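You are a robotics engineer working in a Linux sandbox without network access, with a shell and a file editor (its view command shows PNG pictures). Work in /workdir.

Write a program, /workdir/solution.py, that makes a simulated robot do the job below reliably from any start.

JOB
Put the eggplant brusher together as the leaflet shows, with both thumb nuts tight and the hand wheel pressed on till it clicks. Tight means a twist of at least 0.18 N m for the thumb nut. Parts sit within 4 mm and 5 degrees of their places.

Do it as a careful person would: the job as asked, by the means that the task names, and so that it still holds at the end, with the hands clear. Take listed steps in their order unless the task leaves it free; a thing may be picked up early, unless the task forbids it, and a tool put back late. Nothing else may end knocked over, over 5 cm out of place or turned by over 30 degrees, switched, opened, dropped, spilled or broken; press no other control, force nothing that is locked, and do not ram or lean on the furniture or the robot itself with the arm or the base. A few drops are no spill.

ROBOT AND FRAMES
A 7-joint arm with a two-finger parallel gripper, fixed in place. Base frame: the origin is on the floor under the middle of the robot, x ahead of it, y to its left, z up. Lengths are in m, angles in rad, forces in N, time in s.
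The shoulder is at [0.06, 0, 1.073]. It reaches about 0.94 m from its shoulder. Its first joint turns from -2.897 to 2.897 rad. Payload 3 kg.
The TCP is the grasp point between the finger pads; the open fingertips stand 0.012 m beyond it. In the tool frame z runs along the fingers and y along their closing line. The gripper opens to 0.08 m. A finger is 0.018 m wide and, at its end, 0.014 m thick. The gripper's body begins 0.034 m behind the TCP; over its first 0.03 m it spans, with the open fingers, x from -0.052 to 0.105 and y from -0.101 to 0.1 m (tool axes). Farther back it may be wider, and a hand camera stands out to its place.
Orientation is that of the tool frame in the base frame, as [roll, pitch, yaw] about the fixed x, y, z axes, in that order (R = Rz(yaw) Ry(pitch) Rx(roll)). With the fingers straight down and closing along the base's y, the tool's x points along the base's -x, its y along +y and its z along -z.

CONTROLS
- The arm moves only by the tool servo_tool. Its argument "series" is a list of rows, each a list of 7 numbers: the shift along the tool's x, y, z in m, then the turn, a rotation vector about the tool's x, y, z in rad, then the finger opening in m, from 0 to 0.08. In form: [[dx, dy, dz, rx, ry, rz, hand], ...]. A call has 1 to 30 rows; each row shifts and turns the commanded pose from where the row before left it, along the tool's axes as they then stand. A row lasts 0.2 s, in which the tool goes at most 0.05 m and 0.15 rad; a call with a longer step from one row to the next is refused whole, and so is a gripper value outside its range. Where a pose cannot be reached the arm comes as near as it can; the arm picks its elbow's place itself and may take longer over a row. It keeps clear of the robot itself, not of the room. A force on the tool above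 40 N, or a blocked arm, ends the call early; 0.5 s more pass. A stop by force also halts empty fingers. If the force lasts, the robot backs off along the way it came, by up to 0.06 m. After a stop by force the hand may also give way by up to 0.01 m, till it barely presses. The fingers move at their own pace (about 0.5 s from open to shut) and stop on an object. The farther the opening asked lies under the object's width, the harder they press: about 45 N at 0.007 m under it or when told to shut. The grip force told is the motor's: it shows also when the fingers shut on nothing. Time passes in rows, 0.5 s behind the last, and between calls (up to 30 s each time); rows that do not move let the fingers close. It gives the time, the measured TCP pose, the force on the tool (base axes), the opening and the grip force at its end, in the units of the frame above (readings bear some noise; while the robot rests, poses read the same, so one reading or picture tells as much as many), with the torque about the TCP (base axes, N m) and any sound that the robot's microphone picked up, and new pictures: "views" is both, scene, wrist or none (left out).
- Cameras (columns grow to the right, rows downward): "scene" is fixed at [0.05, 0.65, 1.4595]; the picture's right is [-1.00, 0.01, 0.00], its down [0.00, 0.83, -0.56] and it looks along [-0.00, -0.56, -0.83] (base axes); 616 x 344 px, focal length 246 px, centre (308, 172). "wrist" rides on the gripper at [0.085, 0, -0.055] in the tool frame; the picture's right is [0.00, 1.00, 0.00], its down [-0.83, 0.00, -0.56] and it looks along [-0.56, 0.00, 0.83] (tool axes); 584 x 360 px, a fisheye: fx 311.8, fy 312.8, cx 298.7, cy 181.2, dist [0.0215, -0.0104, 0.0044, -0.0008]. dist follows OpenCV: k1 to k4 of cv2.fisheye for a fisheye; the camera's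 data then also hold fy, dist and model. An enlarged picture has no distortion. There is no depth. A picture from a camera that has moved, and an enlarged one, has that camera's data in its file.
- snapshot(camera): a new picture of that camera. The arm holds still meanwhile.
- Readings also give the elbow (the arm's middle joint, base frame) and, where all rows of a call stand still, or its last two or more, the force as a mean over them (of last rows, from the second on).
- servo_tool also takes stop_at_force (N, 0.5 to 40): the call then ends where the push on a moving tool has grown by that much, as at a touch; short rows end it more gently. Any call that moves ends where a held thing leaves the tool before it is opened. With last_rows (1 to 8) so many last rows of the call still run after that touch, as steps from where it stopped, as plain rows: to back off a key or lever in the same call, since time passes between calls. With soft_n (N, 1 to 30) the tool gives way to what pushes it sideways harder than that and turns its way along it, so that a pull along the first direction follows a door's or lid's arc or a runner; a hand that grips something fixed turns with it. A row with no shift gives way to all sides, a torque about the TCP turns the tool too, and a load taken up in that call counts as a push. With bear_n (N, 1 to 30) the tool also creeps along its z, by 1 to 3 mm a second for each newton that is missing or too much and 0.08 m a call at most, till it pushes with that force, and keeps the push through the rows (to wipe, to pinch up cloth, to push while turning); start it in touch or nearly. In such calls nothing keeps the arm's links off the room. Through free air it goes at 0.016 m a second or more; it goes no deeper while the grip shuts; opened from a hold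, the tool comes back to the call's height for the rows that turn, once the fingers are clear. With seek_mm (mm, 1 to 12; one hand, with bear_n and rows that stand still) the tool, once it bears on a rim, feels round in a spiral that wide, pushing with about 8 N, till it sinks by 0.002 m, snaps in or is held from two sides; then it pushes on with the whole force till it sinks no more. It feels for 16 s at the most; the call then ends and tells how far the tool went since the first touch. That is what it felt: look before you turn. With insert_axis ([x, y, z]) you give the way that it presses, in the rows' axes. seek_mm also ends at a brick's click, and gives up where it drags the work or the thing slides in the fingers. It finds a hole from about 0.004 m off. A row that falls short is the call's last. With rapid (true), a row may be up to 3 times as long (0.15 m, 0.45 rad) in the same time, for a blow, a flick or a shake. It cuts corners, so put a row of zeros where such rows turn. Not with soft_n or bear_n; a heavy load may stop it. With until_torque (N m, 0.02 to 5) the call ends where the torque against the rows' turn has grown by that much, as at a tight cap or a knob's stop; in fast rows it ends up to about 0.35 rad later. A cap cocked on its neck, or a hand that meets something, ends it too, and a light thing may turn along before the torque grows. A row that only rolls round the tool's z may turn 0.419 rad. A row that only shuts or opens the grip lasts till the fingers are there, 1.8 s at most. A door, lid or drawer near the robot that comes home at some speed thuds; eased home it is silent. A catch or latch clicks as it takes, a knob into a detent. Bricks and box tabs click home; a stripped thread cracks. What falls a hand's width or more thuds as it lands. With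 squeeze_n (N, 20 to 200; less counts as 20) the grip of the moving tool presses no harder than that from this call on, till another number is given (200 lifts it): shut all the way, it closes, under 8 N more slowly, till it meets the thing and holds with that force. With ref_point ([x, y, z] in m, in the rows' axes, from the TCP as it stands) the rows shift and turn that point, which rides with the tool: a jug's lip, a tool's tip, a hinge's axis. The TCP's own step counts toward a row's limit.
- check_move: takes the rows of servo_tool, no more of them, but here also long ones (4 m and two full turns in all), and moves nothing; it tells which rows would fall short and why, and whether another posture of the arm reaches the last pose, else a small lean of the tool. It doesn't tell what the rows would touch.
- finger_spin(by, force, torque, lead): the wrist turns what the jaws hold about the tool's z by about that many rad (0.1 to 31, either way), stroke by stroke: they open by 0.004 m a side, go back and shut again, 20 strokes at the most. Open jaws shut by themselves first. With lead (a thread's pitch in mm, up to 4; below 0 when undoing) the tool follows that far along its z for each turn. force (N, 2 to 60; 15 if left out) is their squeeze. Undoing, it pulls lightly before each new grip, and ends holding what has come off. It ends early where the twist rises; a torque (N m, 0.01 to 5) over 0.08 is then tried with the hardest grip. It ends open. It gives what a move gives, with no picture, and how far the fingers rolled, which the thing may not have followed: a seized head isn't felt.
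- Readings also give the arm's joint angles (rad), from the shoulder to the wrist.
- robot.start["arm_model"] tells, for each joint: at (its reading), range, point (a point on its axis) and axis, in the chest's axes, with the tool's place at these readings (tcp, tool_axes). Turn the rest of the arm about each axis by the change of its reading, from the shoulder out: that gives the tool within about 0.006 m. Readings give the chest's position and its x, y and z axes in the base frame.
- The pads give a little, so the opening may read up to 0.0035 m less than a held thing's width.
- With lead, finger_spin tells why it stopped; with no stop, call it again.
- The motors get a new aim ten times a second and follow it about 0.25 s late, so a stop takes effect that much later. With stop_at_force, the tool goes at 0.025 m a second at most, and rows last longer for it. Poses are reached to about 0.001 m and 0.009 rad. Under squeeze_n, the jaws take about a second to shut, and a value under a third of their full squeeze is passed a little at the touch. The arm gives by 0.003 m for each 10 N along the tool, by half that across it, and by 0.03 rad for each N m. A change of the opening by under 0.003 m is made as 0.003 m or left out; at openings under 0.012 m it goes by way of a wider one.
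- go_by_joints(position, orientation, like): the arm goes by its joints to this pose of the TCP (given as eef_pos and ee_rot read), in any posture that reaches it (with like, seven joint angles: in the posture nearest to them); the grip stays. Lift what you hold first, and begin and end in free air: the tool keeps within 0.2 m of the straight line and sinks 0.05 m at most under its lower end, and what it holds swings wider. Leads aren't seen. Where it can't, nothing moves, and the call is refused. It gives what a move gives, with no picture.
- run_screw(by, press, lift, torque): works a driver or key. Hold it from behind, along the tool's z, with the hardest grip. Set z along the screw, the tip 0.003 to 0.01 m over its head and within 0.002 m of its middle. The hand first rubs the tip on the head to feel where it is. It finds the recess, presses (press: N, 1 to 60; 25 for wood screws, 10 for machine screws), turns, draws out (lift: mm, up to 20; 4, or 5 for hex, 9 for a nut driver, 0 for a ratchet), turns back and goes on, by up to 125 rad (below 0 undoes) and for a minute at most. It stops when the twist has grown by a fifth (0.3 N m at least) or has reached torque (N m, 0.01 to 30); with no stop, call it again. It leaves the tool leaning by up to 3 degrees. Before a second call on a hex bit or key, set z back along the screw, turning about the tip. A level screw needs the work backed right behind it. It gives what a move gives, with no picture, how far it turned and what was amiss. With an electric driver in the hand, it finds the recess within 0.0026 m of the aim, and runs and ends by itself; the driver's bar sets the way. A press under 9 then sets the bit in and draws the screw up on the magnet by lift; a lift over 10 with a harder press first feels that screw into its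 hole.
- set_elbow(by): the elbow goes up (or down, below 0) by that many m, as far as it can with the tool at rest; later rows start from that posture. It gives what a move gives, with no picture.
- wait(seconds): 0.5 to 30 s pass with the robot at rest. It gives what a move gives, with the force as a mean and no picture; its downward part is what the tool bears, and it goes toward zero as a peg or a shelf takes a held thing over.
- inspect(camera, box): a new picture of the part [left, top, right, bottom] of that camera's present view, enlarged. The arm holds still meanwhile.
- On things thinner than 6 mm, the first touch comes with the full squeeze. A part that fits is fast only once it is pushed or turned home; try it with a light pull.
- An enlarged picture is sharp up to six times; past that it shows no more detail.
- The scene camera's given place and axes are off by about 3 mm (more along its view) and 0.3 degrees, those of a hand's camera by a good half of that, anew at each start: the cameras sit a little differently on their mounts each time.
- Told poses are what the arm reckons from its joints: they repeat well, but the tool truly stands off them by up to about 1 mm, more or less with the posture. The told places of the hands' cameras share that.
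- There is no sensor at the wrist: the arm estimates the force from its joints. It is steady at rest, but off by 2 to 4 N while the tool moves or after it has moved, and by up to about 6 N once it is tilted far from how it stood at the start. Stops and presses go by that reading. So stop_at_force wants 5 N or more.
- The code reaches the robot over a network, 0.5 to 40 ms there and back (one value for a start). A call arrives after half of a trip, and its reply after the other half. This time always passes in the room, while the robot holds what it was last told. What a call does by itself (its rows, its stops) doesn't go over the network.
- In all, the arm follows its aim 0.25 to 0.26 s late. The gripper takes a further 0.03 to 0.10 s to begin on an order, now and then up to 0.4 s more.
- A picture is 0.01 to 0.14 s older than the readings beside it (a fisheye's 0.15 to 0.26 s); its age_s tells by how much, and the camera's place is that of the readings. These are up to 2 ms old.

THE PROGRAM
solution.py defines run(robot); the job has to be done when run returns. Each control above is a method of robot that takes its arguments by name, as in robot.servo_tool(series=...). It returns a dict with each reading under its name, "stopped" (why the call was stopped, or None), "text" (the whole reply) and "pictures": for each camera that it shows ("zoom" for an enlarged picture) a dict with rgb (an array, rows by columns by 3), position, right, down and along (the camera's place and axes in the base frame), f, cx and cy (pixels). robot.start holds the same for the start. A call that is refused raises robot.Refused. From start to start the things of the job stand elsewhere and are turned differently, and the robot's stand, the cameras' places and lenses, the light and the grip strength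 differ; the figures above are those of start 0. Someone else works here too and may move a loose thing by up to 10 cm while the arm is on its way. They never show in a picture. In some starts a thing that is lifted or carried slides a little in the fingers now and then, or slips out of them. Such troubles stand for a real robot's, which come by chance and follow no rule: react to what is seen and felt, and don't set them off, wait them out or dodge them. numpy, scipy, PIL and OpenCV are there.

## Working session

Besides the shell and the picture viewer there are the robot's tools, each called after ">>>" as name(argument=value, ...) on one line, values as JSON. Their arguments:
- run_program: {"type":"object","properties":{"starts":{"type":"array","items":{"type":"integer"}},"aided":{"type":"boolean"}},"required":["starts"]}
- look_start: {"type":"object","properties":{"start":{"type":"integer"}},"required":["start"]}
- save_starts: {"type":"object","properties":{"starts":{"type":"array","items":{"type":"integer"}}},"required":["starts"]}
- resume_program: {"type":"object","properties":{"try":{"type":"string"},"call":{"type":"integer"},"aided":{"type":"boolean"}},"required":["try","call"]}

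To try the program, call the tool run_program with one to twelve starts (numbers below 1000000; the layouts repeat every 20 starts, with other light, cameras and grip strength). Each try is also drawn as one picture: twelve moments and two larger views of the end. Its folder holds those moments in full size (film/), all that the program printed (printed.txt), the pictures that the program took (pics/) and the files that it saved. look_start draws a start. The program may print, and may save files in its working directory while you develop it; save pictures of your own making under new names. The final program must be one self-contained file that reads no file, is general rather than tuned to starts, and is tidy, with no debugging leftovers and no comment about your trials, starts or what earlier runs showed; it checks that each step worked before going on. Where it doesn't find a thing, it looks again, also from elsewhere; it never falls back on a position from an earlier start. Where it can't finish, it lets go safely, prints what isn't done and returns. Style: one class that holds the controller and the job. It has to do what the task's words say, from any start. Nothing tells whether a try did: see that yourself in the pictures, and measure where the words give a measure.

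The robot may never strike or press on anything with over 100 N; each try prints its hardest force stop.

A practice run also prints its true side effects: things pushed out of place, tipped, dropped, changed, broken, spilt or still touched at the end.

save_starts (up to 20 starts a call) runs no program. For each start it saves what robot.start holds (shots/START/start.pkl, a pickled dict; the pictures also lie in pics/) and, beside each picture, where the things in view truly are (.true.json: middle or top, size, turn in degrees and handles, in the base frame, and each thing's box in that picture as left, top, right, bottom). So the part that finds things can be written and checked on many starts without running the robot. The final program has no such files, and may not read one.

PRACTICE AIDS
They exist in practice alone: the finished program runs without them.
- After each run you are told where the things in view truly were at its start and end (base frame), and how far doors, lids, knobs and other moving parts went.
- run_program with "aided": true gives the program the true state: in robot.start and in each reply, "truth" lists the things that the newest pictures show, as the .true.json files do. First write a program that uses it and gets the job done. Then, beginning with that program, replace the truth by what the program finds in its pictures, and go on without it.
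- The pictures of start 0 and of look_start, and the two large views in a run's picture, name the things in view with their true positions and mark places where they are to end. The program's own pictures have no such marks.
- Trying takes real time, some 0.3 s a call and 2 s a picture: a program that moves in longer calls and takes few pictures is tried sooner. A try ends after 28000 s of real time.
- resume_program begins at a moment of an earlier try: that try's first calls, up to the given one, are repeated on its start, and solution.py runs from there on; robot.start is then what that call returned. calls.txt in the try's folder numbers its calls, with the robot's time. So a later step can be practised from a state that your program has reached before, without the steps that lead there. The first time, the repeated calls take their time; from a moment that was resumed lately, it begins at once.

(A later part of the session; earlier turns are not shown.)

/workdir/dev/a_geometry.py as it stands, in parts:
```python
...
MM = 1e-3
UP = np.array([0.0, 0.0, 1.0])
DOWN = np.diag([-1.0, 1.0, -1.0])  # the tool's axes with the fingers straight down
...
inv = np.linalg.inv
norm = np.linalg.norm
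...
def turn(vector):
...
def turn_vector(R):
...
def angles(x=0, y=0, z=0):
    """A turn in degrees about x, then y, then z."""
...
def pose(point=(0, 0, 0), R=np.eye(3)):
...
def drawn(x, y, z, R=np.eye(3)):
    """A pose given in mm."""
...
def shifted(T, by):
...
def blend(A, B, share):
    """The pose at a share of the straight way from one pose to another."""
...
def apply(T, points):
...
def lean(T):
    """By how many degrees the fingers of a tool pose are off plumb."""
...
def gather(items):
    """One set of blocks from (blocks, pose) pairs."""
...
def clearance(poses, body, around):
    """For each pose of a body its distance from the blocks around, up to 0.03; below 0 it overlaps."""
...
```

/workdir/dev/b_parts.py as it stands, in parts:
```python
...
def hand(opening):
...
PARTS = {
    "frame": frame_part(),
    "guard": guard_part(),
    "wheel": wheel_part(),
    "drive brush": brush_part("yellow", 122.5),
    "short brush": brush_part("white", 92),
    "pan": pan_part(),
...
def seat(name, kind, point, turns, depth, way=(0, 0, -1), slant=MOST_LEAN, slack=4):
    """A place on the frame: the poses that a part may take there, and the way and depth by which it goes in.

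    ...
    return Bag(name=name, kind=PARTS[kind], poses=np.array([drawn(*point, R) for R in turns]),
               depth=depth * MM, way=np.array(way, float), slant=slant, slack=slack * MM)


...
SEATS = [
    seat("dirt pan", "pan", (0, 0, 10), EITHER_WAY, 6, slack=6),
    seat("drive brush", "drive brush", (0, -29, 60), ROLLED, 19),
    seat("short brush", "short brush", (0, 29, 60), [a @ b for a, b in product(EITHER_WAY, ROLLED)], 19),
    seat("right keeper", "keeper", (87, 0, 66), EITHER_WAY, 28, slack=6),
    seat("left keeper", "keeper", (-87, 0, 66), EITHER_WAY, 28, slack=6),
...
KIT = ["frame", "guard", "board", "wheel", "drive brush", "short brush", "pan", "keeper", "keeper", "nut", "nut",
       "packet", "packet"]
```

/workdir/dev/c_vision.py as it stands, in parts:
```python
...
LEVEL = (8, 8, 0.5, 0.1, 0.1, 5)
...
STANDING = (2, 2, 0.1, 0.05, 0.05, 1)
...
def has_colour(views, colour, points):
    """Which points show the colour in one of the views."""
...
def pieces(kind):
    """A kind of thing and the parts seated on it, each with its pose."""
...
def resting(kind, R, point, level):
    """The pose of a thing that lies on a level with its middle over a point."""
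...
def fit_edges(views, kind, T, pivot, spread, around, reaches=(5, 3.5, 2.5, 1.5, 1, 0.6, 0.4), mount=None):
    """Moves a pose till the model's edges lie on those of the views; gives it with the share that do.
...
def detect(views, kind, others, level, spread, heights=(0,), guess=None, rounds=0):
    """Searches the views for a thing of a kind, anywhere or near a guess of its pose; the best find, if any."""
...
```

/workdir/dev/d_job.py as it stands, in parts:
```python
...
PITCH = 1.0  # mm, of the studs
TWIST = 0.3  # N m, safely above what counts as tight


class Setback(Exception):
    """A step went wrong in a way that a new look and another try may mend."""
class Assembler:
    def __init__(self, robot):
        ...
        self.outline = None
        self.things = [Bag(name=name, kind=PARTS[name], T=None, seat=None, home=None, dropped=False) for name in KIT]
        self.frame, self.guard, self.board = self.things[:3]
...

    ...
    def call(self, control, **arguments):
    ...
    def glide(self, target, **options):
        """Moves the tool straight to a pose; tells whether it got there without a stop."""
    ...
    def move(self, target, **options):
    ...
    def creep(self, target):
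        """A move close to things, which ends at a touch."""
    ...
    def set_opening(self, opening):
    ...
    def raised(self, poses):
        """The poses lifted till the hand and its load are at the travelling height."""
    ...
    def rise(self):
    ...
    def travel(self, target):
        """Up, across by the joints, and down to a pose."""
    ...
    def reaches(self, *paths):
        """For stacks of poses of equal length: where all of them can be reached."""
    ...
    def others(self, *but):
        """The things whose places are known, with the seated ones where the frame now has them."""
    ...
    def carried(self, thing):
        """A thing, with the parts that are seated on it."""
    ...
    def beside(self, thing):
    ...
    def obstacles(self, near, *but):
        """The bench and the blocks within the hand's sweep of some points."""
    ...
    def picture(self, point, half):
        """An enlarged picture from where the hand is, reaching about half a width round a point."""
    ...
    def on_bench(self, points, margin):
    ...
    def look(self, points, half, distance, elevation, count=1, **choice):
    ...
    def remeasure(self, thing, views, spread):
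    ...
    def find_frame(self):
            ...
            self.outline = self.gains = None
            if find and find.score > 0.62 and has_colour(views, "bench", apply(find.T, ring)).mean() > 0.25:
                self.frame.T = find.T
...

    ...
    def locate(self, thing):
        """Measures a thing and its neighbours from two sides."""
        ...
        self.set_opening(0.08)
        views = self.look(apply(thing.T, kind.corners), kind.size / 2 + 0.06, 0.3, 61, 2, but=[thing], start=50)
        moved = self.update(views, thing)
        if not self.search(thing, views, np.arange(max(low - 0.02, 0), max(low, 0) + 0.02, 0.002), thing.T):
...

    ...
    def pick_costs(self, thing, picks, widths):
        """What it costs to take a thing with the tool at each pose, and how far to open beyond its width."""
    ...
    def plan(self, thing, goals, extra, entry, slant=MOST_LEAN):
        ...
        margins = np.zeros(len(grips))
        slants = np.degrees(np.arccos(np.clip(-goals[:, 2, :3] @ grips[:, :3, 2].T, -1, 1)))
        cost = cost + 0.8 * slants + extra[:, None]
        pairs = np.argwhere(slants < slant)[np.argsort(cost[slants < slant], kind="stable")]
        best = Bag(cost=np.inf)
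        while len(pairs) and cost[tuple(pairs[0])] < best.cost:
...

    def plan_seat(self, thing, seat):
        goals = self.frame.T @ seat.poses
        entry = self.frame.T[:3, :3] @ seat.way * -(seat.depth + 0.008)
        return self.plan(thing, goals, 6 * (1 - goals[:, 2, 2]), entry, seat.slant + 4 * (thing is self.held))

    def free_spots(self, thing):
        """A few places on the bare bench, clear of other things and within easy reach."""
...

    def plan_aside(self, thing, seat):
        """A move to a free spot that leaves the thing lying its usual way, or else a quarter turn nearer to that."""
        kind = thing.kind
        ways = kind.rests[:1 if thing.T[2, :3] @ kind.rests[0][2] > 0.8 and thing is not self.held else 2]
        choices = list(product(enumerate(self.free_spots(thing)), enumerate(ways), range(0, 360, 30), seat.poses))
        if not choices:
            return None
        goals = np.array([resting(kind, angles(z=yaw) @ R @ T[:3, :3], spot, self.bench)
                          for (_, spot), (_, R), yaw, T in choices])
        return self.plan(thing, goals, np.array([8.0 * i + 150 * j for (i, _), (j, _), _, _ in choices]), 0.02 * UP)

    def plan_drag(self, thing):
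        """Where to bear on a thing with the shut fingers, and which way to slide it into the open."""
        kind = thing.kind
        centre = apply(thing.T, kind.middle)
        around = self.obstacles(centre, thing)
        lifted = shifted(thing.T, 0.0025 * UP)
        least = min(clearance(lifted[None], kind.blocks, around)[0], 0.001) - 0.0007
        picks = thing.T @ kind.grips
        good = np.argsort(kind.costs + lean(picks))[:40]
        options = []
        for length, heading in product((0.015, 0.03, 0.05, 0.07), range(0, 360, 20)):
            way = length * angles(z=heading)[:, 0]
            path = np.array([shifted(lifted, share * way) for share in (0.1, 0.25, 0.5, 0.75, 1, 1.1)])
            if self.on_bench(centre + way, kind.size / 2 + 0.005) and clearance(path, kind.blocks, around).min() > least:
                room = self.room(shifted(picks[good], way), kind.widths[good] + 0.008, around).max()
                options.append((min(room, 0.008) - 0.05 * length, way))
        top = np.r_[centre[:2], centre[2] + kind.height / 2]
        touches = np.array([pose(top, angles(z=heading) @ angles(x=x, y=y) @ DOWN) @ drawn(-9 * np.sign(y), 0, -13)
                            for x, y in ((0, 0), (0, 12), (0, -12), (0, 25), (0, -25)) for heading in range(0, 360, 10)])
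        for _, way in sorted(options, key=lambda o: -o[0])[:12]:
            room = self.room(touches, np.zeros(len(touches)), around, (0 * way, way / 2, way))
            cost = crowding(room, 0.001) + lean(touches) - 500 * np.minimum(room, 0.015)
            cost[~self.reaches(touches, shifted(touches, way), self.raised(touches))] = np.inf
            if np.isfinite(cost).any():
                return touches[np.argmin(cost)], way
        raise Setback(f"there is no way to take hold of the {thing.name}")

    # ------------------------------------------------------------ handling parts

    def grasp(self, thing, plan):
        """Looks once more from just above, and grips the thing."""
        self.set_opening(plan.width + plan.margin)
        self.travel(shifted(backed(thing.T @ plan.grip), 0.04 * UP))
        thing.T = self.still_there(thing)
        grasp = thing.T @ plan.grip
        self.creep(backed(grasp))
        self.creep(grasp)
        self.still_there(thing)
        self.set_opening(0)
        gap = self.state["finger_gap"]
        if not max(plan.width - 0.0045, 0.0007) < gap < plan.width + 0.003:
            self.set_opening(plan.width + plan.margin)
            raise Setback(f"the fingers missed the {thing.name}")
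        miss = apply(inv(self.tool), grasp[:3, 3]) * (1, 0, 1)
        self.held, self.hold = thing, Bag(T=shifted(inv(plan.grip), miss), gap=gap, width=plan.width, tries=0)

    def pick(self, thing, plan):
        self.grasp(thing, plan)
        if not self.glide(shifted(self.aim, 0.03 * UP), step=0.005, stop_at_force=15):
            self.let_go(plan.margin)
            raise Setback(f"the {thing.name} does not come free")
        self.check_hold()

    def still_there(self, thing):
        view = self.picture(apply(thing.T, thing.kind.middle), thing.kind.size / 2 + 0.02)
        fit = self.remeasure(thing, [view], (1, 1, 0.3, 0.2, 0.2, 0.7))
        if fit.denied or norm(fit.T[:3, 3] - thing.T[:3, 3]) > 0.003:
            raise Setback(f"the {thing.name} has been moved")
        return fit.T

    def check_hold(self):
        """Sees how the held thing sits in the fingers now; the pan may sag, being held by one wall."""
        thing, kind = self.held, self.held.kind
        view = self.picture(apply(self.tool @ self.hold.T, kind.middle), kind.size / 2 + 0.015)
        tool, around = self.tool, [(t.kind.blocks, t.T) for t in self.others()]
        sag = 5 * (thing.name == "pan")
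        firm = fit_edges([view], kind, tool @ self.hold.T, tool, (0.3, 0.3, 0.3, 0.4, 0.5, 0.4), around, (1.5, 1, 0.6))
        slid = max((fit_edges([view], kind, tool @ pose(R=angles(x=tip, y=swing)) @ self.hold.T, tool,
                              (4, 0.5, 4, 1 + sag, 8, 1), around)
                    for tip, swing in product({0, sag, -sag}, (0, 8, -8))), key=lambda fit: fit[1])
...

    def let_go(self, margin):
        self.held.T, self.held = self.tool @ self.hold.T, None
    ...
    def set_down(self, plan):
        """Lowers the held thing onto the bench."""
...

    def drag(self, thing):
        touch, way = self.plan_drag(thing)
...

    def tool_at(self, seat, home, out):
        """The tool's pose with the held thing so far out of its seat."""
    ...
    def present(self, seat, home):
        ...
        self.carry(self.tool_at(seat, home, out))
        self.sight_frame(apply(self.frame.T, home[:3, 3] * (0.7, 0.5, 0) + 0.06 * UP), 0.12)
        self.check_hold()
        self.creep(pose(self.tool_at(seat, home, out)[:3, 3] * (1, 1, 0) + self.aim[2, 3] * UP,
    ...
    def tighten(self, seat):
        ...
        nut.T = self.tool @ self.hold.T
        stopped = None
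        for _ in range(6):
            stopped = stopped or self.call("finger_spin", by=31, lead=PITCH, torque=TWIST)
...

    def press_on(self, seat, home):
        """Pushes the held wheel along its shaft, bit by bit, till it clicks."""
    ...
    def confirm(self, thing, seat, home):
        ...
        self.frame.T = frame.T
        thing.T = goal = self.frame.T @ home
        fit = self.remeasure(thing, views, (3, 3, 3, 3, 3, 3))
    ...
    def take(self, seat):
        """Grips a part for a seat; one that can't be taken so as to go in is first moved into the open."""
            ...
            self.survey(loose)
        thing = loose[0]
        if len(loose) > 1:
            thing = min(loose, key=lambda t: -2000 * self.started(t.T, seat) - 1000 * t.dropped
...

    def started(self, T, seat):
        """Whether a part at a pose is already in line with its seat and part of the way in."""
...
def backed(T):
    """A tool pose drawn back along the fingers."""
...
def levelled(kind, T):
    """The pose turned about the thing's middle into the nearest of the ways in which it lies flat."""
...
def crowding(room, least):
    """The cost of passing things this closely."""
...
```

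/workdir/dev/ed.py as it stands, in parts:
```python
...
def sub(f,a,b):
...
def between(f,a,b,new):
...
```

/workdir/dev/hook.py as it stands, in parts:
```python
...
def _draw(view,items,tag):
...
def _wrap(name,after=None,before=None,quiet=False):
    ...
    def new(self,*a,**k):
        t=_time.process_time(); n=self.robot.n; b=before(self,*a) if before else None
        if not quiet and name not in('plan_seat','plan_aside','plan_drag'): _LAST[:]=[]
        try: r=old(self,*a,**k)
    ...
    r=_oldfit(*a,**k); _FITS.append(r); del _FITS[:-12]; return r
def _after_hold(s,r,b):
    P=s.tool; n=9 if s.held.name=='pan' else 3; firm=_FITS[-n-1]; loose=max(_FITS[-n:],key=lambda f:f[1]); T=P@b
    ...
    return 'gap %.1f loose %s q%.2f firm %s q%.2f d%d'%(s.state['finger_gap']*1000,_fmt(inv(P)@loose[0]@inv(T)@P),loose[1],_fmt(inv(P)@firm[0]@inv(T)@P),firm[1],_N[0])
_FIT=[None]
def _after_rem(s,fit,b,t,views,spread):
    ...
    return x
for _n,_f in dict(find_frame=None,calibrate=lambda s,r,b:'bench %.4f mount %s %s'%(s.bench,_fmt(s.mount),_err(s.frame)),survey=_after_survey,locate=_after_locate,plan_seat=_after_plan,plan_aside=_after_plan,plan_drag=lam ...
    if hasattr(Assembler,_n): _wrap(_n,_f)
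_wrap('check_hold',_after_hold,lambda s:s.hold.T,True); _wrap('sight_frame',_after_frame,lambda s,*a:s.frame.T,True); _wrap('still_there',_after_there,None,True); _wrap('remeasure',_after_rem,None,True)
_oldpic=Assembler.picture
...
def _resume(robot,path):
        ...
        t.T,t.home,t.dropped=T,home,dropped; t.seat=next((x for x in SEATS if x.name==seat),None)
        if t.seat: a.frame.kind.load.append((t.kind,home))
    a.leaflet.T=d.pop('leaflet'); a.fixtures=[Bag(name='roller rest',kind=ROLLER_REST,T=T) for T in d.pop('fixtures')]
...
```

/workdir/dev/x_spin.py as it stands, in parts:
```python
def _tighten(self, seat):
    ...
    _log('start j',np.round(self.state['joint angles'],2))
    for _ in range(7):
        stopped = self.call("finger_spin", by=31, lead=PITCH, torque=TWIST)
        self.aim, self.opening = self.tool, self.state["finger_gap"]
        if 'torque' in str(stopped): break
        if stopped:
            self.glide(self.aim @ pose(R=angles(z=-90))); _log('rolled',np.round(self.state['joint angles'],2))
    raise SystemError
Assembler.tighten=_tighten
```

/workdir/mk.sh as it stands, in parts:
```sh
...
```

```bash
cd /workdir && grep -h "sight_frame" runs/025*/log.txt | sed 's/.*s \[//' | awk '{printf "%s,%s,%s %s %s | ",$1,$2,$7,$8,$10}'; python3 - <<'E'
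exec(open('/workdir/dev/ed.py').read())
sub(J,"find.score > 0.62 and has_colour(views, \"bench\", apply(find.T, ring)).mean() > 0.25","find.score > 0.7 and has_colour(views, \"bench\", apply(find.T, ring)).mean() > 0.15")
sub(J,'''        slants = np.degrees(np.arccos(np.clip(-goals[:, 2, :3] @ grips[:, :3, 2].T, -1, 1)))
        cost = cost + 0.8 * slants + extra[:, None]
''','''        slants = np.degrees(np.arccos(np.clip(-goals[:, 2, :3] @ grips[:, :3, 2].T, -1, 1)))
        slants[clearance(shifted(goals, entry), kind.blocks, self.obstacles(goals[:, :3, 3], thing)) < 0.001] = 180
        cost = cost + 0.8 * slants + extra[:, None]
''')
between(J,'''    def plan_seat(''','''    def free_spots''','''    def plan_seat(self, thing, seat):
        goals = self.frame.T @ seat.poses
        return self.plan(thing, goals, 6 * (1 - goals[:, 2, 2]), self.frame.T[:3, :3] @ seat.entry,
                         seat.slant + 4 * (thing is self.held))

''')
sub(P,'''               depth=depth * MM, way=np.array(way, float), slant=slant, slack=slack * MM)''',
'''               depth=depth * MM, way=np.array(way, float), entry=np.array(way) * -(depth + 8) * MM,
               slant=slant, slack=slack * MM)''')
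between(J,'''    def plan_aside(''','''    # ------------------------------------------------------------ handling parts''','''    def plan_aside(self, thing, seat):
        """A move to a free spot that leaves the thing lying its usual way, or else as near to that as can be."""
        kind = thing.kind
        now = levelled(kind, self.tool @ self.hold.T if thing is self.held else thing.T)[:3, :3]
        ways = [(150.0 * j, R @ home[:3, :3]) for j, R in enumerate(kind.rests[:2]) for home in seat.poses[::len(seat.poses) // 7 + 1]]
        choices = list(product(enumerate(self.free_spots(thing)), ways + [(400.0, now)], range(0, 360, 30)))
        if not choices:
            return None
        goals = np.array([resting(kind, angles(z=yaw) @ R, spot, self.bench) for (_, spot), (_, R), yaw in choices])
        return self.plan(thing, goals, np.array([8 * i + cost for (i, _), (cost, _), _ in choices]), 0.02 * UP)

    def plan_drag(self, thing):
        """Where to bear on a thing with the shut fingers, and which way to slide it into the open."""
        kind = thing.kind
        centre = apply(thing.T, kind.middle)
        around = self.obstacles(centre, thing)
        lifted = shifted(thing.T, 0.0025 * UP)
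        least = min(clearance(lifted[None], kind.blocks, around)[0], 0.0015) - 0.0007
        picks = thing.T @ kind.grips
        good = np.argsort(kind.costs + lean(picks))[:40]
        options = []
        for heading in range(0, 360, 12):
            ways = np.arange(0.005, 0.141, 0.005)[:, None] * angles(z=heading)[:, 0]
            gaps = np.minimum.accumulate(clearance(shifted(np.tile(lifted, (len(ways), 1, 1)), ways), kind.blocks, around))
            free = (gaps > least) & self.on_bench(centre + ways, kind.size / 2)
            for way, gap in zip(ways[free][3::3], gaps[free][3::3]):
                room = self.room(shifted(picks[good], way), kind.widths[good] + 0.008, around).max()
                been = any(norm(centre + way - place) < 0.02 for place in thing.trail)
                options.append((min(room, 0.008) + 0.5 * min(gap, 0.002) - 0.025 * norm(way) - 0.02 * been, way))
        top = np.r_[centre[:2], apply(thing.T, kind.corners)[:, 2].max()]
        touches = np.array([pose(top, angles(z=heading) @ angles(x=x, y=y) @ DOWN) @ drawn(-9 * np.sign(y), 0, -13)
                            for x, y in ((0, 0), (0, 12), (0, -12), (0, 25), (0, -25)) for heading in range(0, 360, 10)])
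        for worth, way in sorted(options, key=lambda o: -o[0])[:20]:
            room = self.room(touches, np.zeros(len(touches)), around, [share * way for share in (0, 0.33, 0.67, 1)])
            cost = crowding(room, 0.001) + lean(touches) - 500 * np.minimum(room, 0.015)
            fine = np.flatnonzero(np.isfinite(cost))
            if len(fine):
                fine = fine[self.reaches(touches[fine], shifted(touches[fine], way), self.raised(touches[fine]))]
            if len(fine):
                return Bag(cost=-5000 * worth, touch=touches[fine[np.argmin(cost[fine])]], way=way)
        return None

    def spare(self, thing, seat, frames):
        """For poses of the frame: the reach and the room left over when a part is brought to its seat plumb."""
        radii = np.arange(0.5, 1, 0.002)
        ladder = np.array([pose((self.shoulder[0] + r, self.shoulder[1], self.bench + 0.09), DOWN) for r in radii])
        span = radii[self.reaches(ladder)].max()
        kind, home = seat.kind, max(seat.poses, key=lambda T: T[2, 2])
        around = self.obstacles(self.frame.T[:3, 3], thing, *self.carried(self.frame))
        before = frames @ shifted(home, seat.entry)
        best = np.full(len(frames), -np.inf)
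        for i in np.argsort(kind.costs + lean(home @ kind.grips), kind="stable")[:4]:
            tools = np.concatenate([frames @ home, before]) @ kind.grips[i]
            reach = span - norm((tools[:, :3, 3] - self.shoulder)[:, :2], axis=1)
            room = clearance(tools, hand(kind.widths[i] + 0.008), around)
            best = np.maximum(best, np.minimum(reach, room).reshape(2, -1).min(0))
        return np.minimum(best, clearance(before, kind.blocks, around))

    def plan_shift(self, thing, seat):
        """A pull at a wall of the frame that leaves more to spare at a seat; the frame swings round as it follows."""
        frame, kind = self.frame, self.frame.kind
        now = self.spare(thing, seat, frame.T[None])[0]
        if now > 0.004:
            return None
        body = gather([(piece.blocks, at) for piece, at in pieces(kind)])
        around = self.obstacles(frame.T[:3, 3], *self.carried(frame))
        lifted = shifted(frame.T, 0.007 * UP)
        least = min(clearance(lifted[None], body, around)[0] - 0.001, 0.005)
        grips = kind.grips[lean(frame.T @ kind.grips) < 35]
        costs, margins = self.pick_costs(frame, frame.T @ grips, np.full(len(grips), kind.widths[0]))
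        costs += lean(frame.T @ grips)
        best = Bag(worth=now + 0.002)
        for spot in np.unique(grips[np.isfinite(costs), :3, 3], axis=0):
            i = np.argmin(np.where(norm(grips[:, :3, 3] - spot, axis=1) < MM, costs, np.inf))
            pick = frame.T @ grips[i]
            arm = (pick - frame.T)[:3, 3] * (1, 1, 0)
            ways = [length * angles(z=a)[:, 0] for length in np.arange(0.01, 0.061, 0.01) for a in range(0, 360, 15)]
            moves = np.array([[pose(pick[:3, 3] + s * way, turn(s * np.cross(arm, way) / (arm @ arm + FRAME_DRAG ** 2)))
                               @ pose(-pick[:3, 3]) for way in ways] for s in (0.33, 0.67, 1)])
            gaps = np.minimum(clearance((moves @ lifted).reshape(-1, 4, 4), body, around),
                              clearance((moves @ pick).reshape(-1, 4, 4), hand(0.03), around)).reshape(3, -1).min(0)
            worth = np.minimum(self.spare(thing, seat, moves[-1] @ frame.T), 0.012) - 0.03 * norm(ways, axis=1)
            worth[(gaps < least) | ~self.reaches(moves[-1] @ pick)] = -np.inf
            k = np.argmax(worth)
            if worth[k] > best.worth:
                best = Bag(worth=worth[k], grip=grips[i], width=kind.widths[0], margin=margins[i], move=moves[-1, k])
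        return best if best.worth > now + 0.002 else None

    def next_move(self, thing, seat):
        """The best thing to do with a loose part, as (cost, action, plan)."""
        for rank, (planner, action) in enumerate(((self.plan_seat, self.fetch), (self.plan_shift, self.shift_frame),
                                                  (self.plan_aside, self.lay_aside), (self.plan_drag, self.drag))):
            plan = planner(thing, seat)
            if plan:
                return 1000 * rank + plan.cost, action, plan
        return np.inf, None, None

''')
sub(J,"    def plan_drag(self, thing):","    def plan_drag(self, thing, _):")
sub(J,"best = Bag(worth=worth[k], grip","best = Bag(worth=worth[k], cost=0, grip")
sub(J,"TWIST = 0.3  # N m, safely above what counts as tight\n","TWIST = 0.3  # N m, safely above what counts as tight\nFRAME_DRAG = 0.095  # the radius at which the bench's friction acts on the frame\n")
sub(J,'''Bag(name=name, kind=PARTS[name], T=None, seat=None, home=None, dropped=False) for name in KIT]''','''Bag(name=name, kind=PARTS[name], T=None, seat=None, home=None, dropped=False, trail=[])
                       for name in KIT]''')
between(J,'''    def grasp(self, thing, plan):''','''    def let_go(''','''    def grasp(self, thing, plan):
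        """Looks once more from just above, and grips the thing."""
        self.set_opening(plan.width + plan.margin)
        self.travel(shifted(backed(thing.T @ plan.grip), 0.04 * UP))
        thing.T = self.still_there(thing)
        self.creep(backed(thing.T @ plan.grip))
        self.creep(thing.T @ plan.grip)
        self.set_opening(0)
        if not max(plan.width - 0.0045, 0.0007) < self.state["finger_gap"] < plan.width + 0.003:
            self.set_opening(plan.width + plan.margin)
            raise Setback(f"the fingers missed the {thing.name}")

    def take_hold(self, thing, plan):
        """Grips a part and notes how it looks between the fingers, so that a slide will show."""
        self.grasp(thing, plan)
        miss = apply(inv(self.tool), (thing.T @ plan.grip)[:3, 3]) * (1, 0, 1)
        T = shifted(inv(plan.grip), miss)
        self.held, self.hold = thing, Bag(T=T, seen=T, gap=self.state["finger_gap"], width=plan.width, tries=0)
        quality = self.check_hold(0)
        if quality < 0.35:
            self.let_go(plan.margin)
            raise Setback(f"the {thing.name} is not between the fingers as it should be")
        if norm(apply(self.hold.T, thing.kind.middle) - apply(T, thing.kind.middle)) < 0.004:
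            self.hold.T = T

    def pick(self, thing, plan):
        self.take_hold(thing, plan)
        if not self.glide(shifted(self.aim, 0.03 * UP), step=0.005, stop_at_force=15):
            self.let_go(plan.margin)
            raise Setback(f"the {thing.name} does not come free")
        self.check_hold()

    def still_there(self, thing):
        view = self.picture(apply(thing.T, thing.kind.middle), thing.kind.size / 2 + 0.02)
        fit = self.remeasure(thing, [view], (1, 1, 0.3, 0.2, 0.2, 0.7))
        if fit.denied or norm(fit.T[:3, 3] - thing.T[:3, 3]) > 0.003:
            raise Setback(f"the {thing.name} has been moved")
        return fit.T

    def check_hold(self, doubt=0.08):
        """Sees how the held thing has moved in the fingers; the pan may sag, being held by one wall.

        doubt: by how much a slid pose has to fit better than the known one. Gives how well the edges fit.
        """
        thing, kind, hold = self.held, self.held.kind, self.hold
        view = self.picture(apply(self.tool @ hold.T, kind.middle), kind.size / 2 + 0.015)
        tool, around = self.tool, [(t.kind.blocks, t.T) for t in self.others()]
        sag = 5 * (thing.name == "pan")
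        firm = fit_edges([view], kind, tool @ hold.seen, tool, (0.3, 0.3, 0.3, 0.4, 0.5, 0.4), around, (1.5, 1, 0.6))
        starts = [drawn(0, 0, 0, angles(x=tip, y=swing)) for tip, swing in product({0, sag, -sag}, (0, 8, -8))]
        if firm[1] < 0.55:
            starts += [drawn(x, 0, z, angles(y=swing)) for x, z, swing in product((0, 7, -7), (0, 6), (0, 18, -18))]
        slid = max((fit_edges([view], kind, tool @ start @ hold.seen, tool, (4, 0.5, 4, 1 + sag, 8, 1), around)
                    for start in starts), key=lambda fit: fit[1])
        T, quality = slid if slid[1] > firm[1] + doubt or not doubt else firm
        hold.T, hold.seen = inv(tool) @ T @ inv(hold.seen) @ hold.T, inv(tool) @ T
        return quality

    def sight_frame(self, views):
        """Measures the frame anew, and searches round its place if it fits poorly there; tells whether it was seen."""
        fit = self.remeasure(self.frame, views, STANDING)
        if fit.quality < 0.6:
            find = detect(views, self.frame.kind, self.beside(self.frame), self.bench, LEVEL, guess=self.frame.T)
            if find and find.quality > fit.quality + 0.15:
                self.frame.T = pose(find.T[:3, 3] * (1, 1, 0) + self.bench * UP, levelled(self.frame.kind, find.T)[:3, :3])
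                fit = self.remeasure(self.frame, views, STANDING)
        if fit.quality > 0.35:
            self.frame.T = fit.T
        return fit.quality > 0.35

''')
between(J,'''    def drag(self, thing):''','''    def tool_at(''','''    def fetch(self, thing, plan):
        """Takes up a part for its seat; one that is already part of the way in is only gripped."""
        if any(self.started(thing.T, seat) for seat in SEATS if seat.kind is thing.kind):
            self.take_hold(thing, plan)
        else:
            self.pick(thing, plan)

    def lay_aside(self, thing, plan):
        self.pick(thing, plan)
        self.set_down(plan)

    def drag(self, thing, plan):
        thing.trail.append(apply(thing.T, thing.kind.middle))
        self.set_opening(0)
        self.travel(shifted(plan.touch, 0.06 * UP))
        self.still_there(thing)
        self.creep(shifted(plan.touch, 0.006 * UP))
        self.glide(shifted(plan.touch, -0.004 * UP), step=0.001, stop_at_force=5)
        self.glide(shifted(self.aim, plan.way), step=0.005, bear_n=5)
        thing.T = shifted(thing.T, (self.tool - plan.touch)[:3, 3] * (1, 1, 0))
        self.move(backed(self.aim), step=0.005)
        self.rise()

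    def shift_frame(self, _, plan):
        """Draws the frame over the bench by a wall; the arm gives under the pull, so it aims a little beyond."""
        self.grasp(self.frame, plan)
        start, goal = self.aim, plan.move @ self.aim
        self.glide(blend(start, goal, 1 + 0.004 / norm((goal - start)[:3, 3])), step=0.003)
        self.glide(self.tool)
        self.frame.T = plan.move @ self.frame.T
        self.set_opening(plan.width + plan.margin)
        self.move(backed(self.aim), step=0.005)
        self.locate(self.frame)

''')
sub(J,'''        self.sight_frame(apply(self.frame.T, home[:3, 3] * (0.7, 0.5, 0) + 0.06 * UP), 0.12)
''','''        view = self.picture(apply(self.frame.T, home[:3, 3] * (0.7, 0.5, 0) + 0.06 * UP), 0.12)
        view.near = gather([(view.near, np.eye(4)), (self.held.kind.blocks, self.tool @ self.hold.T)])
        before = self.frame.T
        if not self.sight_frame([view]):
            self.frame.T = None
        if self.frame.T is None or norm((self.frame.T - before)[:3, 3]) > 0.008:
            raise Setback("the frame is not where it was")
''')
between(J,'''        stopped = None
        for _ in range(6):''','''    def press_on''','''        for _ in range(7):
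            tight = "rose to the torque" in str(self.call("finger_spin", by=31, lead=PITCH, torque=TWIST))
            self.aim, self.opening = self.tool, self.state["finger_gap"]
            if self.arm["range"][6][1] - self.state["joint angles"][6] < 0.15:
                self.glide(self.aim @ pose(R=angles(z=-90)))
            if tight:
                break
        self.move(backed(self.aim), step=0.005)
        if not tight:
            raise Setback(f"the {seat.name} does not come tight")

''')
between(J,'''        views = self.look(apply(thing.T, kind.corners), kind.size / 2 + 0.06, 0.3, 61, 2, but=[thing], start=50)
        frame = ''','''        thing.T = goal''','''        views = self.look(apply(thing.T, kind.corners), max(kind.size / 2 + 0.06, 0.1), 0.3, 61, 2, but=[thing], start=50)
        self.sight_frame(views)
''')
between(J,'''        thing = loose[0]
''','''    def started(''','''        for _ in range(8):
            thing = min(loose, key=lambda t: self.urgency(t, seat)) if len(loose) > 1 else loose[0]
            self.locate(thing)
            _, action, plan = self.next_move(thing, seat)
            if not plan:
                break
            action(thing, plan)
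            if self.held:
                return
        raise Setback(f"the {thing.name} can't be brought to lie so that it can be taken")

    def urgency(self, thing, seat):
        """Of two like parts the one that is in the way comes first, else the one that is easier to take."""
        if thing.T is None:
            return np.inf
        return self.next_move(thing, seat)[0] - 9000 * self.started(thing.T, seat) - 500 * thing.dropped

''')
# hook
sub(H,"plan_drag=lambda s,r,b,t:'way %s lean %.0f'%(np.round(r[1]*1000),lean(r[0])),pick=None,","plan_drag=lambda s,r,b,*a:r and 'way %s lean %.0f cost %.0f'%(np.round(r.way*1000),lean(r.touch),r.cost),plan_shift=lambda s,r,b,*a:r and 'worth %.1f at %s move %s'%(r.worth*1000,np.round(r.grip[:3,3]*1000),_fmt(inv(s.frame.T)@r.move@s.frame.T)),shift_frame=lambda s,r,b,*a:_fmt(s.frame.T),pick=None,")
sub(H,"not in('plan_seat','plan_aside','plan_drag')","not in('plan_seat','plan_aside','plan_drag','plan_shift')")
between(H,"def _after_hold","_FIT=[None]","""def _after_hold(s,r,b,*a):
    P=s.tool; T=P@b; now=P@s.hold.seen; d=inv(P)@now@inv(T)@P
    _draw(_LAST[-1],[(s.held.kind,T,(0,255,0)),(s.held.kind,now,(255,0,255))],'hold '+s.held.name)
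    return '%s gap %.1f %s q%.2f d%d'%('REF' if a else 'SLID' if norm(d[:3,3])>.0012 or norm(turn_vector(d[:3,:3]))>.03 else 'firm',s.state['finger_gap']*1000,_fmt(d),r,_N[0])
""")
sub(H,"lambda s:s.hold.T,True)","lambda s,*a:s.hold.seen,True)")
sub(H,"'hold','x'" if 0 else "if t.seat: a.frame.kind.load.append((t.kind,home))","if t.seat: a.frame.kind.load.append((t.kind,home))")
E
./mk.sh; cat > dev/lg.sh <<'E'
#!/bin/sh
# lg.sh run [extra grep -v pattern] [width]
for d in /workdir/runs/$1*; do echo "== $d"; grep -v "^  still_there #[0-9-]* [0-9]\|^  sight_frame #[0-9-]* [0-9]\|^find_frame\|^pick #[0-9-]* [0-9]\|^recover\|s firm gap\|s REF gap.*q0.[5-9]\|^  P: \|^ *File \|^ *[~^]${2:+\\|$2}" $d/log.txt | sed 's/ [0-9.]*s / /; s/  */ /g' | cut -c1-${3:-200}; done
E
```

```text
-0.5,0.0,-0.1]q0.79 f0.52 0.53 | -0.1,0.4,0.0]q0.62 f0.41 0.35 | -0.8,0.4,-0.0]q0.89 f0.26 0.27 | -0.4,0.1,0.0]q0.88 f0.27 0.35 | -0.7,-0.2,-0.0]q0.81 f0.14 0.28 | -0.5,1.1,0.3]q0.57 f0.21 0.29 | -0.3,1.2,-0.1]q0.80 f0.46 0.55 | -1.1,0.8,0.0]q0.56 f0.35 0.32 | -0.6,0.6,0.0]q0.80 f0.42 0.46 | -0.1,0.9,0.1]q0.81 f0.29 0.33 | 0.1,0.4,-0.1]q0.72 f0.23 0.31 | -0.3,2.0,-0.2]q0.73 f0.26 0.28 | -0.1,1.1,0.1]q0.60 f0.06 0.13 | -0.6,2.1,-0.2]q0.52 f0.00 0.00 | -0.0,-0.2,-0.0]q0.65 f0.03 0.16 | -0.4,-0.3,-0.1]q0.78 f0.65 0.54 | -0.4,-0.1,0.4]q0.47 f0.18 0.31 | -1.0,1.0,0.4]q0.84 f0.21 0.21 | -0.2,0.1,0.0]q0.80 f0.25 0.30 | -0.1,0.2,0.0]q0.83 f0.61 0.52 | 0.2,-1.5,0.0]q0.63 f0.27 0.25 | -0.1,-0.4,-0.0]q0.84 f0.13 0.18 | 0.1,1.5,0.1]q0.88 f0.62 0.50 | -0.1,-0.5,0.1]q0.55 f0.32 0.28 | 0.1,-0.3,-0.0]q0.78 f0.21 0.22 | -0.1,0.1,-0.0]q0.83 f0.30 0.34 | 0.0,0.5,-0.0]q0.77 f0.46 0.47 | -0.4,-0.6,0.2]q0.57 f0.34 0.30 | 0.1,-0.8,-0.0]q0.70 f0.25 0.36 | 0.2,-0.2,-0.1]q0.81 f0.26 0.34 | -0.1,1.8,0.1]q0.65 f0.27 0.27 | -0.3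,-0.1,0.0]q0.66 f0.03 0.05 | -0.3,0.4,-0.1]q0.50 f0.19 0.28 | 
```

```bash
cd /workdir && cat > dev/sim.py <<'E'
exec(open('/workdir/dev/off.py').read())
def solve(a,seat,verbose=False):
    """ideal execution of take() for a seat"""
    loose=[t for t in a.things if t.kind is seat.kind and not t.seat and t.T is not None]; steps=[]
    for _ in range(8):
        t=min(loose,key=lambda t:a.urgency(t,seat)) if len(loose)>1 else loose[0]
        cost,act,p=a.next_move(t,seat)
        if not p: return steps+['STUCK']
        n=act.__name__
        if n=='fetch':
            t.seat,t.home=seat,seat.poses[p.index]; a.frame.kind.load.append((t.kind,t.home)); return steps+['ok%.0f'%p.cost]
        if n=='shift_frame': m=inv(a.frame.T)@p.move@a.frame.T; a.frame.T=p.move@a.frame.T; steps.append('shift%s/%.0f'%(np.round(m[:2,3]*1000),np.degrees(turn_vector(m[:3,:3]))[2]))
        if n=='lay_aside': t.T=p.goal; steps.append('aside%.0f'%p.cost)
        if n=='drag': t.trail.append(apply(t.T,t.kind.middle)); t.T=shifted(t.T,p.way); steps.append('drag%.0f/%.0f'%(norm(p.way)*1000,p.cost))
    return steps+['LOOP']
def first(run):
    return load(run,min(int(f.split('_')[-1][:-4]) for f in glob.glob(glob.glob('/workdir/runs/%s*'%run)[0]+'/state_*')))
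if __name__=='__main__':
    for run in sys.argv[1:]:
        a=first(run); t0=time.time(); print(run,[' '.join(solve(a,s)) for s in SEATS],'%.0fs'%(time.time()-t0),flush=True)
E
(python3 dev/sim.py 025_start221 025_start222 025_start223 &  python3 dev/sim.py 025_start224 025_start225 025_start226; wait)
```

```text
025_start221 ['aside36 ok9', 'ok2', 'ok15', 'ok7', 'ok26', 'ok11', 'ok30', 'ok21', 'shift[-11. -38.]/16 ok1'] 7s
025_start222 ['ok11', 'ok2', 'ok27', 'ok7', 'drag110/-27 ok30', 'ok2', 'ok9', 'ok16', 'ok0'] 8s
025_start224 ['ok10', 'ok2', 'ok33', 'drag65/-30 ok17', 'drag85/129 drag20/152 drag20/171 drag50/200 drag50/175 drag20/252 drag20/171 drag20/252 LOOP', 'ok13', 'ok57', 'ok16', 'shift[ 11. -19.]/6 ok0'] 23s
025_start225 ['ok10', 'ok2', 'ok32', 'ok6', 'drag65/-5 aside256 ok60', 'ok6', 'ok7', 'ok21', 'ok0'] 5s
025_start223 ['ok10', 'ok2', 'ok15', 'ok7', 'shift[ 20. -20.]/-3 shift[ 8. -3.]/-1 ok70', 'ok10', 'drag65/-34 aside48 ok0', 'shift[-43.  23.]/-3 ok18', 'ok0'] 16s
025_start226 ['ok10', 'ok2', 'ok23', 'ok8', 'aside44 ok6', 'ok10', 'aside25 ok0', 'ok16', 'ok0'] 9s
```

```bash
cd /workdir && python3 - <<'E'
exec(open('/workdir/dev/ed.py').read())
sub(J,"free = (gaps > least) & self.on_bench(centre + ways, kind.size / 2)","free = (gaps > least) & self.on_bench(apply(thing.T, kind.corners) + ways[:, None], 0.006).all(1)")
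E
cat > dev/sim2.py <<'E'
exec(open('/workdir/dev/sim.py').read().split("if __name__")[0])
rng=np.random.default_rng(int(sys.argv[1])); name=sys.argv[2]; N=int(sys.argv[3]); fails=[]; res=[]
RESTS={'keeper':[np.eye(3),np.eye(3),angles(y=90),angles(y=-90),angles(y=180)],'nut':[np.eye(3),angles(y=90),angles(y=180)],'wheel':[np.eye(3),angles(y=90),angles(y=-90)],'short brush':[np.eye(3)],'drive brush':[np.eye(3)],'pan':[np.eye(3)]}
for it in range(N):
    run='025_start22%d'%rng.integers(1,7); a=first(run)
    seat=[s for s in SEATS if s.kind is PARTS[name]][0]
    for s in SEATS[:SEATS.index(seat)]:
        t=[t for t in a.things if t.kind is s.kind and not t.seat][0]; t.seat,t.home=s,max(s.poses,key=lambda T:T[2,2]); a.frame.kind.load.append((t.kind,t.home))
    ts=[t for t in a.things if t.kind is seat.kind]; t=ts[0]
    for o in ts[1:]: o.T=None
    while True:
        k=rng.integers(len(RESTS[name])); p=apply(a.frame.T,(rng.uniform(-.25,.25),rng.uniform(-.22,.1),0)); R=angles(z=rng.uniform(0,360))@RESTS[name][k]
        around=a.obstacles(p,t); T=resting(t.kind,R,p,a.bench)
        if (np.abs(apply(inv(a.board.T),apply(T,t.kind.corners))[:,:2])<(.165,.047)).all(): T=shifted(T,.008*UP)
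        loc=apply(inv(a.frame.T),p)
        if clearance(shifted(T,.0035*UP)[None],t.kind.blocks,around)[0]>.002 and a.on_bench(apply(T,t.kind.corners),.01).all() and norm((p-a.shoulder)[:2])<.85: break
    t.T=T; r=solve(a,seat); res.append(len(r))
    if not r[-1].startswith('ok') or len(r)>4: print(run[-3:],'rest',k,np.round(loc[:2]*1000),'yaw %.0f'%np.degrees(np.arctan2(*(inv(a.frame.T)@T)[1::-1,1])),'r %.2f'%norm((p-a.shoulder)[:2]),' '.join(r),flush=True)
print(name,np.bincount(res))
E
python3 dev/sim.py 025_start224; (timeout 550 python3 dev/sim2.py 1 keeper 70 > v/s1.txt & timeout 550 python3 dev/sim2.py 2 nut 70 > v/s2.txt; wait); cat v/s1.txt v/s2.txt
```

```text
025_start224 ['ok10', 'ok2', 'ok33', 'drag65/-30 ok17', 'drag110/86 drag20/62 drag20/115 drag20/126 drag20/158 drag50/201 drag50/162 drag80/209 LOOP', 'ok13', 'ok57', 'ok16', 'shift[ 11. -19.]/6 ok0'] 23s
224 rest 4 [-176.   42.] yaw 30 r 0.82 drag110/19 drag20/7 drag20/7 drag20/7 drag20/7 drag20/7 drag20/7 drag20/7 LOOP
223 rest 4 [ -62. -119.] yaw 117 r 0.80 drag20/7 drag20/7 drag20/7 drag20/7 drag20/7 drag20/7 drag50/76 drag110/71 LOOP
226 rest 4 [-119.   52.] yaw 82 r 0.70 STUCK
221 rest 3 [-201.   17.] yaw 17 r 0.80 drag20/-28 drag20/-28 drag20/-28 drag20/-28 drag20/-28 drag20/-28 drag20/-28 drag20/-28 LOOP
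221 rest 4 [208.  -6.] yaw 32 r 0.80 drag20/7 drag20/7 drag20/7 drag20/7 drag20/7 drag20/7 STUCK
225 rest 4 [-238. -199.] yaw 127 r 0.50 drag20/7 drag20/7 drag20/7 drag20/7 drag20/7 drag20/7 drag20/7 drag20/10 LOOP
223 rest 4 [ 106. -151.] yaw -16 r 0.64 drag20/7 drag20/7 drag20/7 drag20/7 drag20/7 drag20/7 drag20/7 drag20/7 LOOP
225 rest 4 [-162. -197.] yaw 166 r 0.49 drag20/7 drag20/7 drag20/7 drag20/7 drag20/7 drag20/7 drag20/7 drag20/7 LOOP
225 rest 1 [  75. -102.] yaw -18 r 0.60 drag20/124 drag20/124 drag20/124 drag20/115 drag20/114 drag20/113 drag20/113 drag20/118 LOOP
224 rest 4 [181.  75.] yaw 120 r 0.83 drag20/7 drag20/7 drag20/7 drag35/9 drag20/7 drag20/7 drag20/7 drag20/7 LOOP
224 rest 2 [150.  65.] yaw 136 r 0.81 STUCK
221 rest 4 [-169.   43.] yaw 62 r 0.82 drag35/9 drag20/7 drag20/7 drag20/7 drag20/7 drag20/7 drag20/7 drag20/7 LOOP
226 rest 4 [-103.   86.] yaw -5 r 0.74 STUCK
222 rest 4 [151. -92.] yaw -66 r 0.55 drag20/7 drag20/7 drag20/7 drag20/7 drag20/7 drag20/7 drag20/7 drag20/7 LOOP
226 rest 4 [-106. -207.] yaw -97 r 0.44 drag20/7 drag20/7 drag20/7 drag20/7 drag20/7 drag20/7 drag20/7 drag50/11 LOOP
222 rest 4 [211.  30.] yaw 175 r 0.68 drag20/7 drag20/7 drag20/7 drag20/7 drag20/7 drag20/7 drag20/7 drag20/7 LOOP
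224 rest 1 [-22.  96.] yaw -2 r 0.84 STUCK
224 rest 4 [228.  76.] yaw 75 r 0.83 drag20/7 drag20/7 drag20/7 drag20/7 drag20/7 drag20/7 drag20/7 STUCK
225 rest 4 [192.  78.] yaw -165 r 0.81 drag20/7 drag20/7 drag20/7 drag20/7 drag20/7 drag20/7 drag20/7 drag20/7 LOOP
221 rest 2 [212.  34.] yaw 151 r 0.84 drag20/-28 drag20/-28 STUCK
224 rest 3 [199.  97.] yaw -96 r 0.85 drag20/-28 drag20/-28 drag20/-28 drag20/-28 drag20/-28 STUCK
keeper [ 0 18 15 14  7  0  1  1  1 13]
226 rest 1 [ 114. -160.] yaw -116 r 0.55 drag65/-3 aside204 aside184 aside184 aside184 aside184 aside184 aside184 LOOP
222 rest 1 [  97. -186.] yaw 170 r 0.44 drag65/-37 aside181 aside184 aside184 aside184 aside184 aside184 aside184 LOOP
224 rest 2 [165. -61.] yaw 33 r 0.69 drag20/57 drag20/57 drag20/57 drag20/57 drag20/57 drag20/57 drag20/57 drag20/57 LOOP
224 rest 1 [  11. -151.] yaw -180 r 0.60 aside184 aside184 aside184 aside184 aside184 aside184 aside184 aside184 LOOP
224 rest 0 [-57.  92.] yaw -3 r 0.85 STUCK
225 rest 1 [  52. -184.] yaw 147 r 0.52 drag140/-28 aside161 aside184 aside184 aside184 aside184 aside184 aside184 LOOP
222 rest 1 [ 142. -216.] yaw -121 r 0.44 drag35/-20 drag95/-30 aside161 aside184 aside184 aside184 aside184 aside184 LOOP
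224 rest 2 [ -27. -118.] yaw 162 r 0.63 drag20/57 drag20/57 drag20/57 drag20/57 drag20/57 drag20/57 drag20/57 drag20/57 LOOP
225 rest 2 [ 135. -200.] yaw -154 r 0.53 drag35/19 drag20/17 drag20/17 drag20/17 drag20/17 drag20/17 drag20/17 drag20/17 LOOP
221 rest 2 [191. -41.] yaw 40 r 0.76 drag20/57 drag20/57 drag20/57 drag20/57 drag20/57 drag20/57 drag20/57 drag20/57 LOOP
223 rest 2 [34. 87.] yaw 124 r 0.70 drag20/57 drag20/57 drag20/57 drag20/57 drag20/57 drag20/57 drag20/57 drag20/57 LOOP
223 rest 2 [ -39. -125.] yaw 103 r 0.78 drag20/57 drag20/57 drag20/57 drag20/57 drag20/57 drag20/57 drag20/57 drag20/57 LOOP
225 rest 2 [-244.   66.] yaw 124 r 0.76 drag20/57 drag20/57 drag20/57 drag20/57 drag20/57 drag20/57 drag20/57 drag20/57 LOOP
223 rest 0 [-111.  -86.] yaw -35 r 0.84 STUCK
221 rest 0 [-139.   66.] yaw -108 r 0.83 STUCK
225 rest 1 [-132. -167.] yaw -177 r 0.51 aside184 aside184 aside184 aside184 aside184 aside184 aside184 aside184 LOOP
223 rest 1 [ 93. -99.] yaw 9 r 0.64 drag20/-9 aside192 aside184 aside184 aside184 aside184 aside184 aside184 LOOP
225 rest 2 [-185.   41.] yaw 110 r 0.72 drag20/57 drag20/57 drag20/57 drag20/57 drag20/57 drag20/57 drag20/57 drag20/57 LOOP
225 rest 2 [ -78. -102.] yaw -133 r 0.58 drag20/57 drag20/57 drag20/57 drag20/57 drag20/57 drag20/57 drag20/57 drag20/57 LOOP
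225 rest 1 [ 152. -102.] yaw 100 r 0.63 drag95/1 aside184 aside184 aside184 aside184 aside184 aside184 aside184 LOOP
221 rest 1 [  60. -178.] yaw -150 r 0.59 drag80/-35 aside178 aside184 aside184 aside184 aside184 aside184 aside184 LOOP
226 rest 1 [ -16. -120.] yaw 179 r 0.54 aside184 aside184 aside184 aside184 aside184 aside184 aside184 aside184 LOOP
225 rest 2 [152. -22.] yaw 12 r 0.70 drag20/57 drag20/57 drag20/57 drag20/57 drag20/57 drag20/57 drag20/57 drag20/57 LOOP
225 rest 2 [-168.   67.] yaw -147 r 0.75 drag20/57 drag20/57 drag20/57 drag20/57 drag20/57 drag20/57 drag20/57 drag20/57 LOOP
222 rest 1 [-62.  96.] yaw 37 r 0.66 drag80/1 aside206 aside184 aside184 aside184 aside184 aside184 aside184 LOOP
226 rest 1 [23. 84.] yaw 175 r 0.75 STUCK
222 rest 2 [208. -92.] yaw -39 r 0.58 drag20/57 drag20/57 drag20/57 drag20/57 drag20/57 drag20/57 drag20/57 drag20/57 LOOP
222 rest 1 [249. -40.] yaw -157 r 0.65 aside184 aside184 aside184 aside184 aside184 aside184 aside184 aside184 LOOP
224 rest 1 [  62. -138.] yaw -118 r 0.61 drag125/5 aside204 aside184 aside184 aside184 aside184 aside184 aside184 LOOP
223 rest 1 [212. -13.] yaw -98 r 0.52 aside201 aside184 aside184 aside184 aside184 aside184 aside184 aside184 LOOP
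224 rest 1 [126.  45.] yaw 81 r 0.79 drag20/-9 aside192 aside184 aside184 aside184 aside184 aside184 aside184 LOOP
222 rest 2 [ -29. -205.] yaw 4 r 0.37 drag35/19 drag20/17 drag20/17 drag20/17 drag20/17 drag20/17 drag20/17 drag20/17 LOOP
225 rest 1 [  37. -110.] yaw 33 r 0.58 drag140/11 drag20/-9 aside184 aside184 aside184 aside184 aside184 aside184 LOOP
224 rest 1 [216. -21.] yaw 117 r 0.74 aside184 aside184 aside184 aside184 aside184 aside184 aside184 aside184 LOOP
221 rest 2 [-169.   -2.] yaw 106 r 0.77 drag20/57 drag20/57 drag20/57 drag20/57 drag20/57 drag20/57 drag20/57 drag20/57 LOOP
224 rest 1 [234. -31.] yaw -103 r 0.73 aside184 aside184 aside184 aside184 aside184 aside184 aside184 aside184 LOOP
225 rest 2 [150.  40.] yaw 8 r 0.76 drag20/57 drag20/57 drag20/57 drag20/57 drag20/57 drag20/57 drag20/57 drag20/57 LOOP
222 rest 2 [-129.  -32.] yaw 8 r 0.53 drag20/57 drag20/57 drag20/57 drag20/57 drag20/57 drag20/57 drag20/57 drag20/57 LOOP
223 rest 1 [ 126. -152.] yaw -92 r 0.62 aside184 aside184 aside184 aside184 aside184 aside184 aside184 aside184 LOOP
225 rest 2 [-160. -154.] yaw 114 r 0.53 drag20/57 drag20/57 drag20/57 drag20/57 drag20/57 drag20/57 drag20/57 drag20/57 LOOP
222 rest 2 [161. -22.] yaw 114 r 0.61 drag20/57 drag20/57 drag20/57 drag20/57 drag20/57 drag20/57 drag20/57 drag20/57 LOOP
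221 rest 2 [216. -49.] yaw 60 r 0.76 drag20/57 drag20/57 drag20/57 drag20/57 drag20/57 drag20/57 drag20/57 drag20/57 LOOP
221 rest 1 [ -91. -159.] yaw 138 r 0.61 aside184 aside184 aside184 aside184 aside184 aside184 aside184 aside184 LOOP
222 rest 1 [-169.   78.] yaw 77 r 0.64 aside184 aside184 aside184 aside184 aside184 aside184 aside184 aside184 LOOP
221 rest 2 [ 27. -94.] yaw -20 r 0.67 drag20/57 drag20/57 drag20/57 drag20/57 drag20/57 drag20/57 drag20/57 drag20/57 LOOP
nut [ 0 21  8  0  0  0  0  0  0 41]
```

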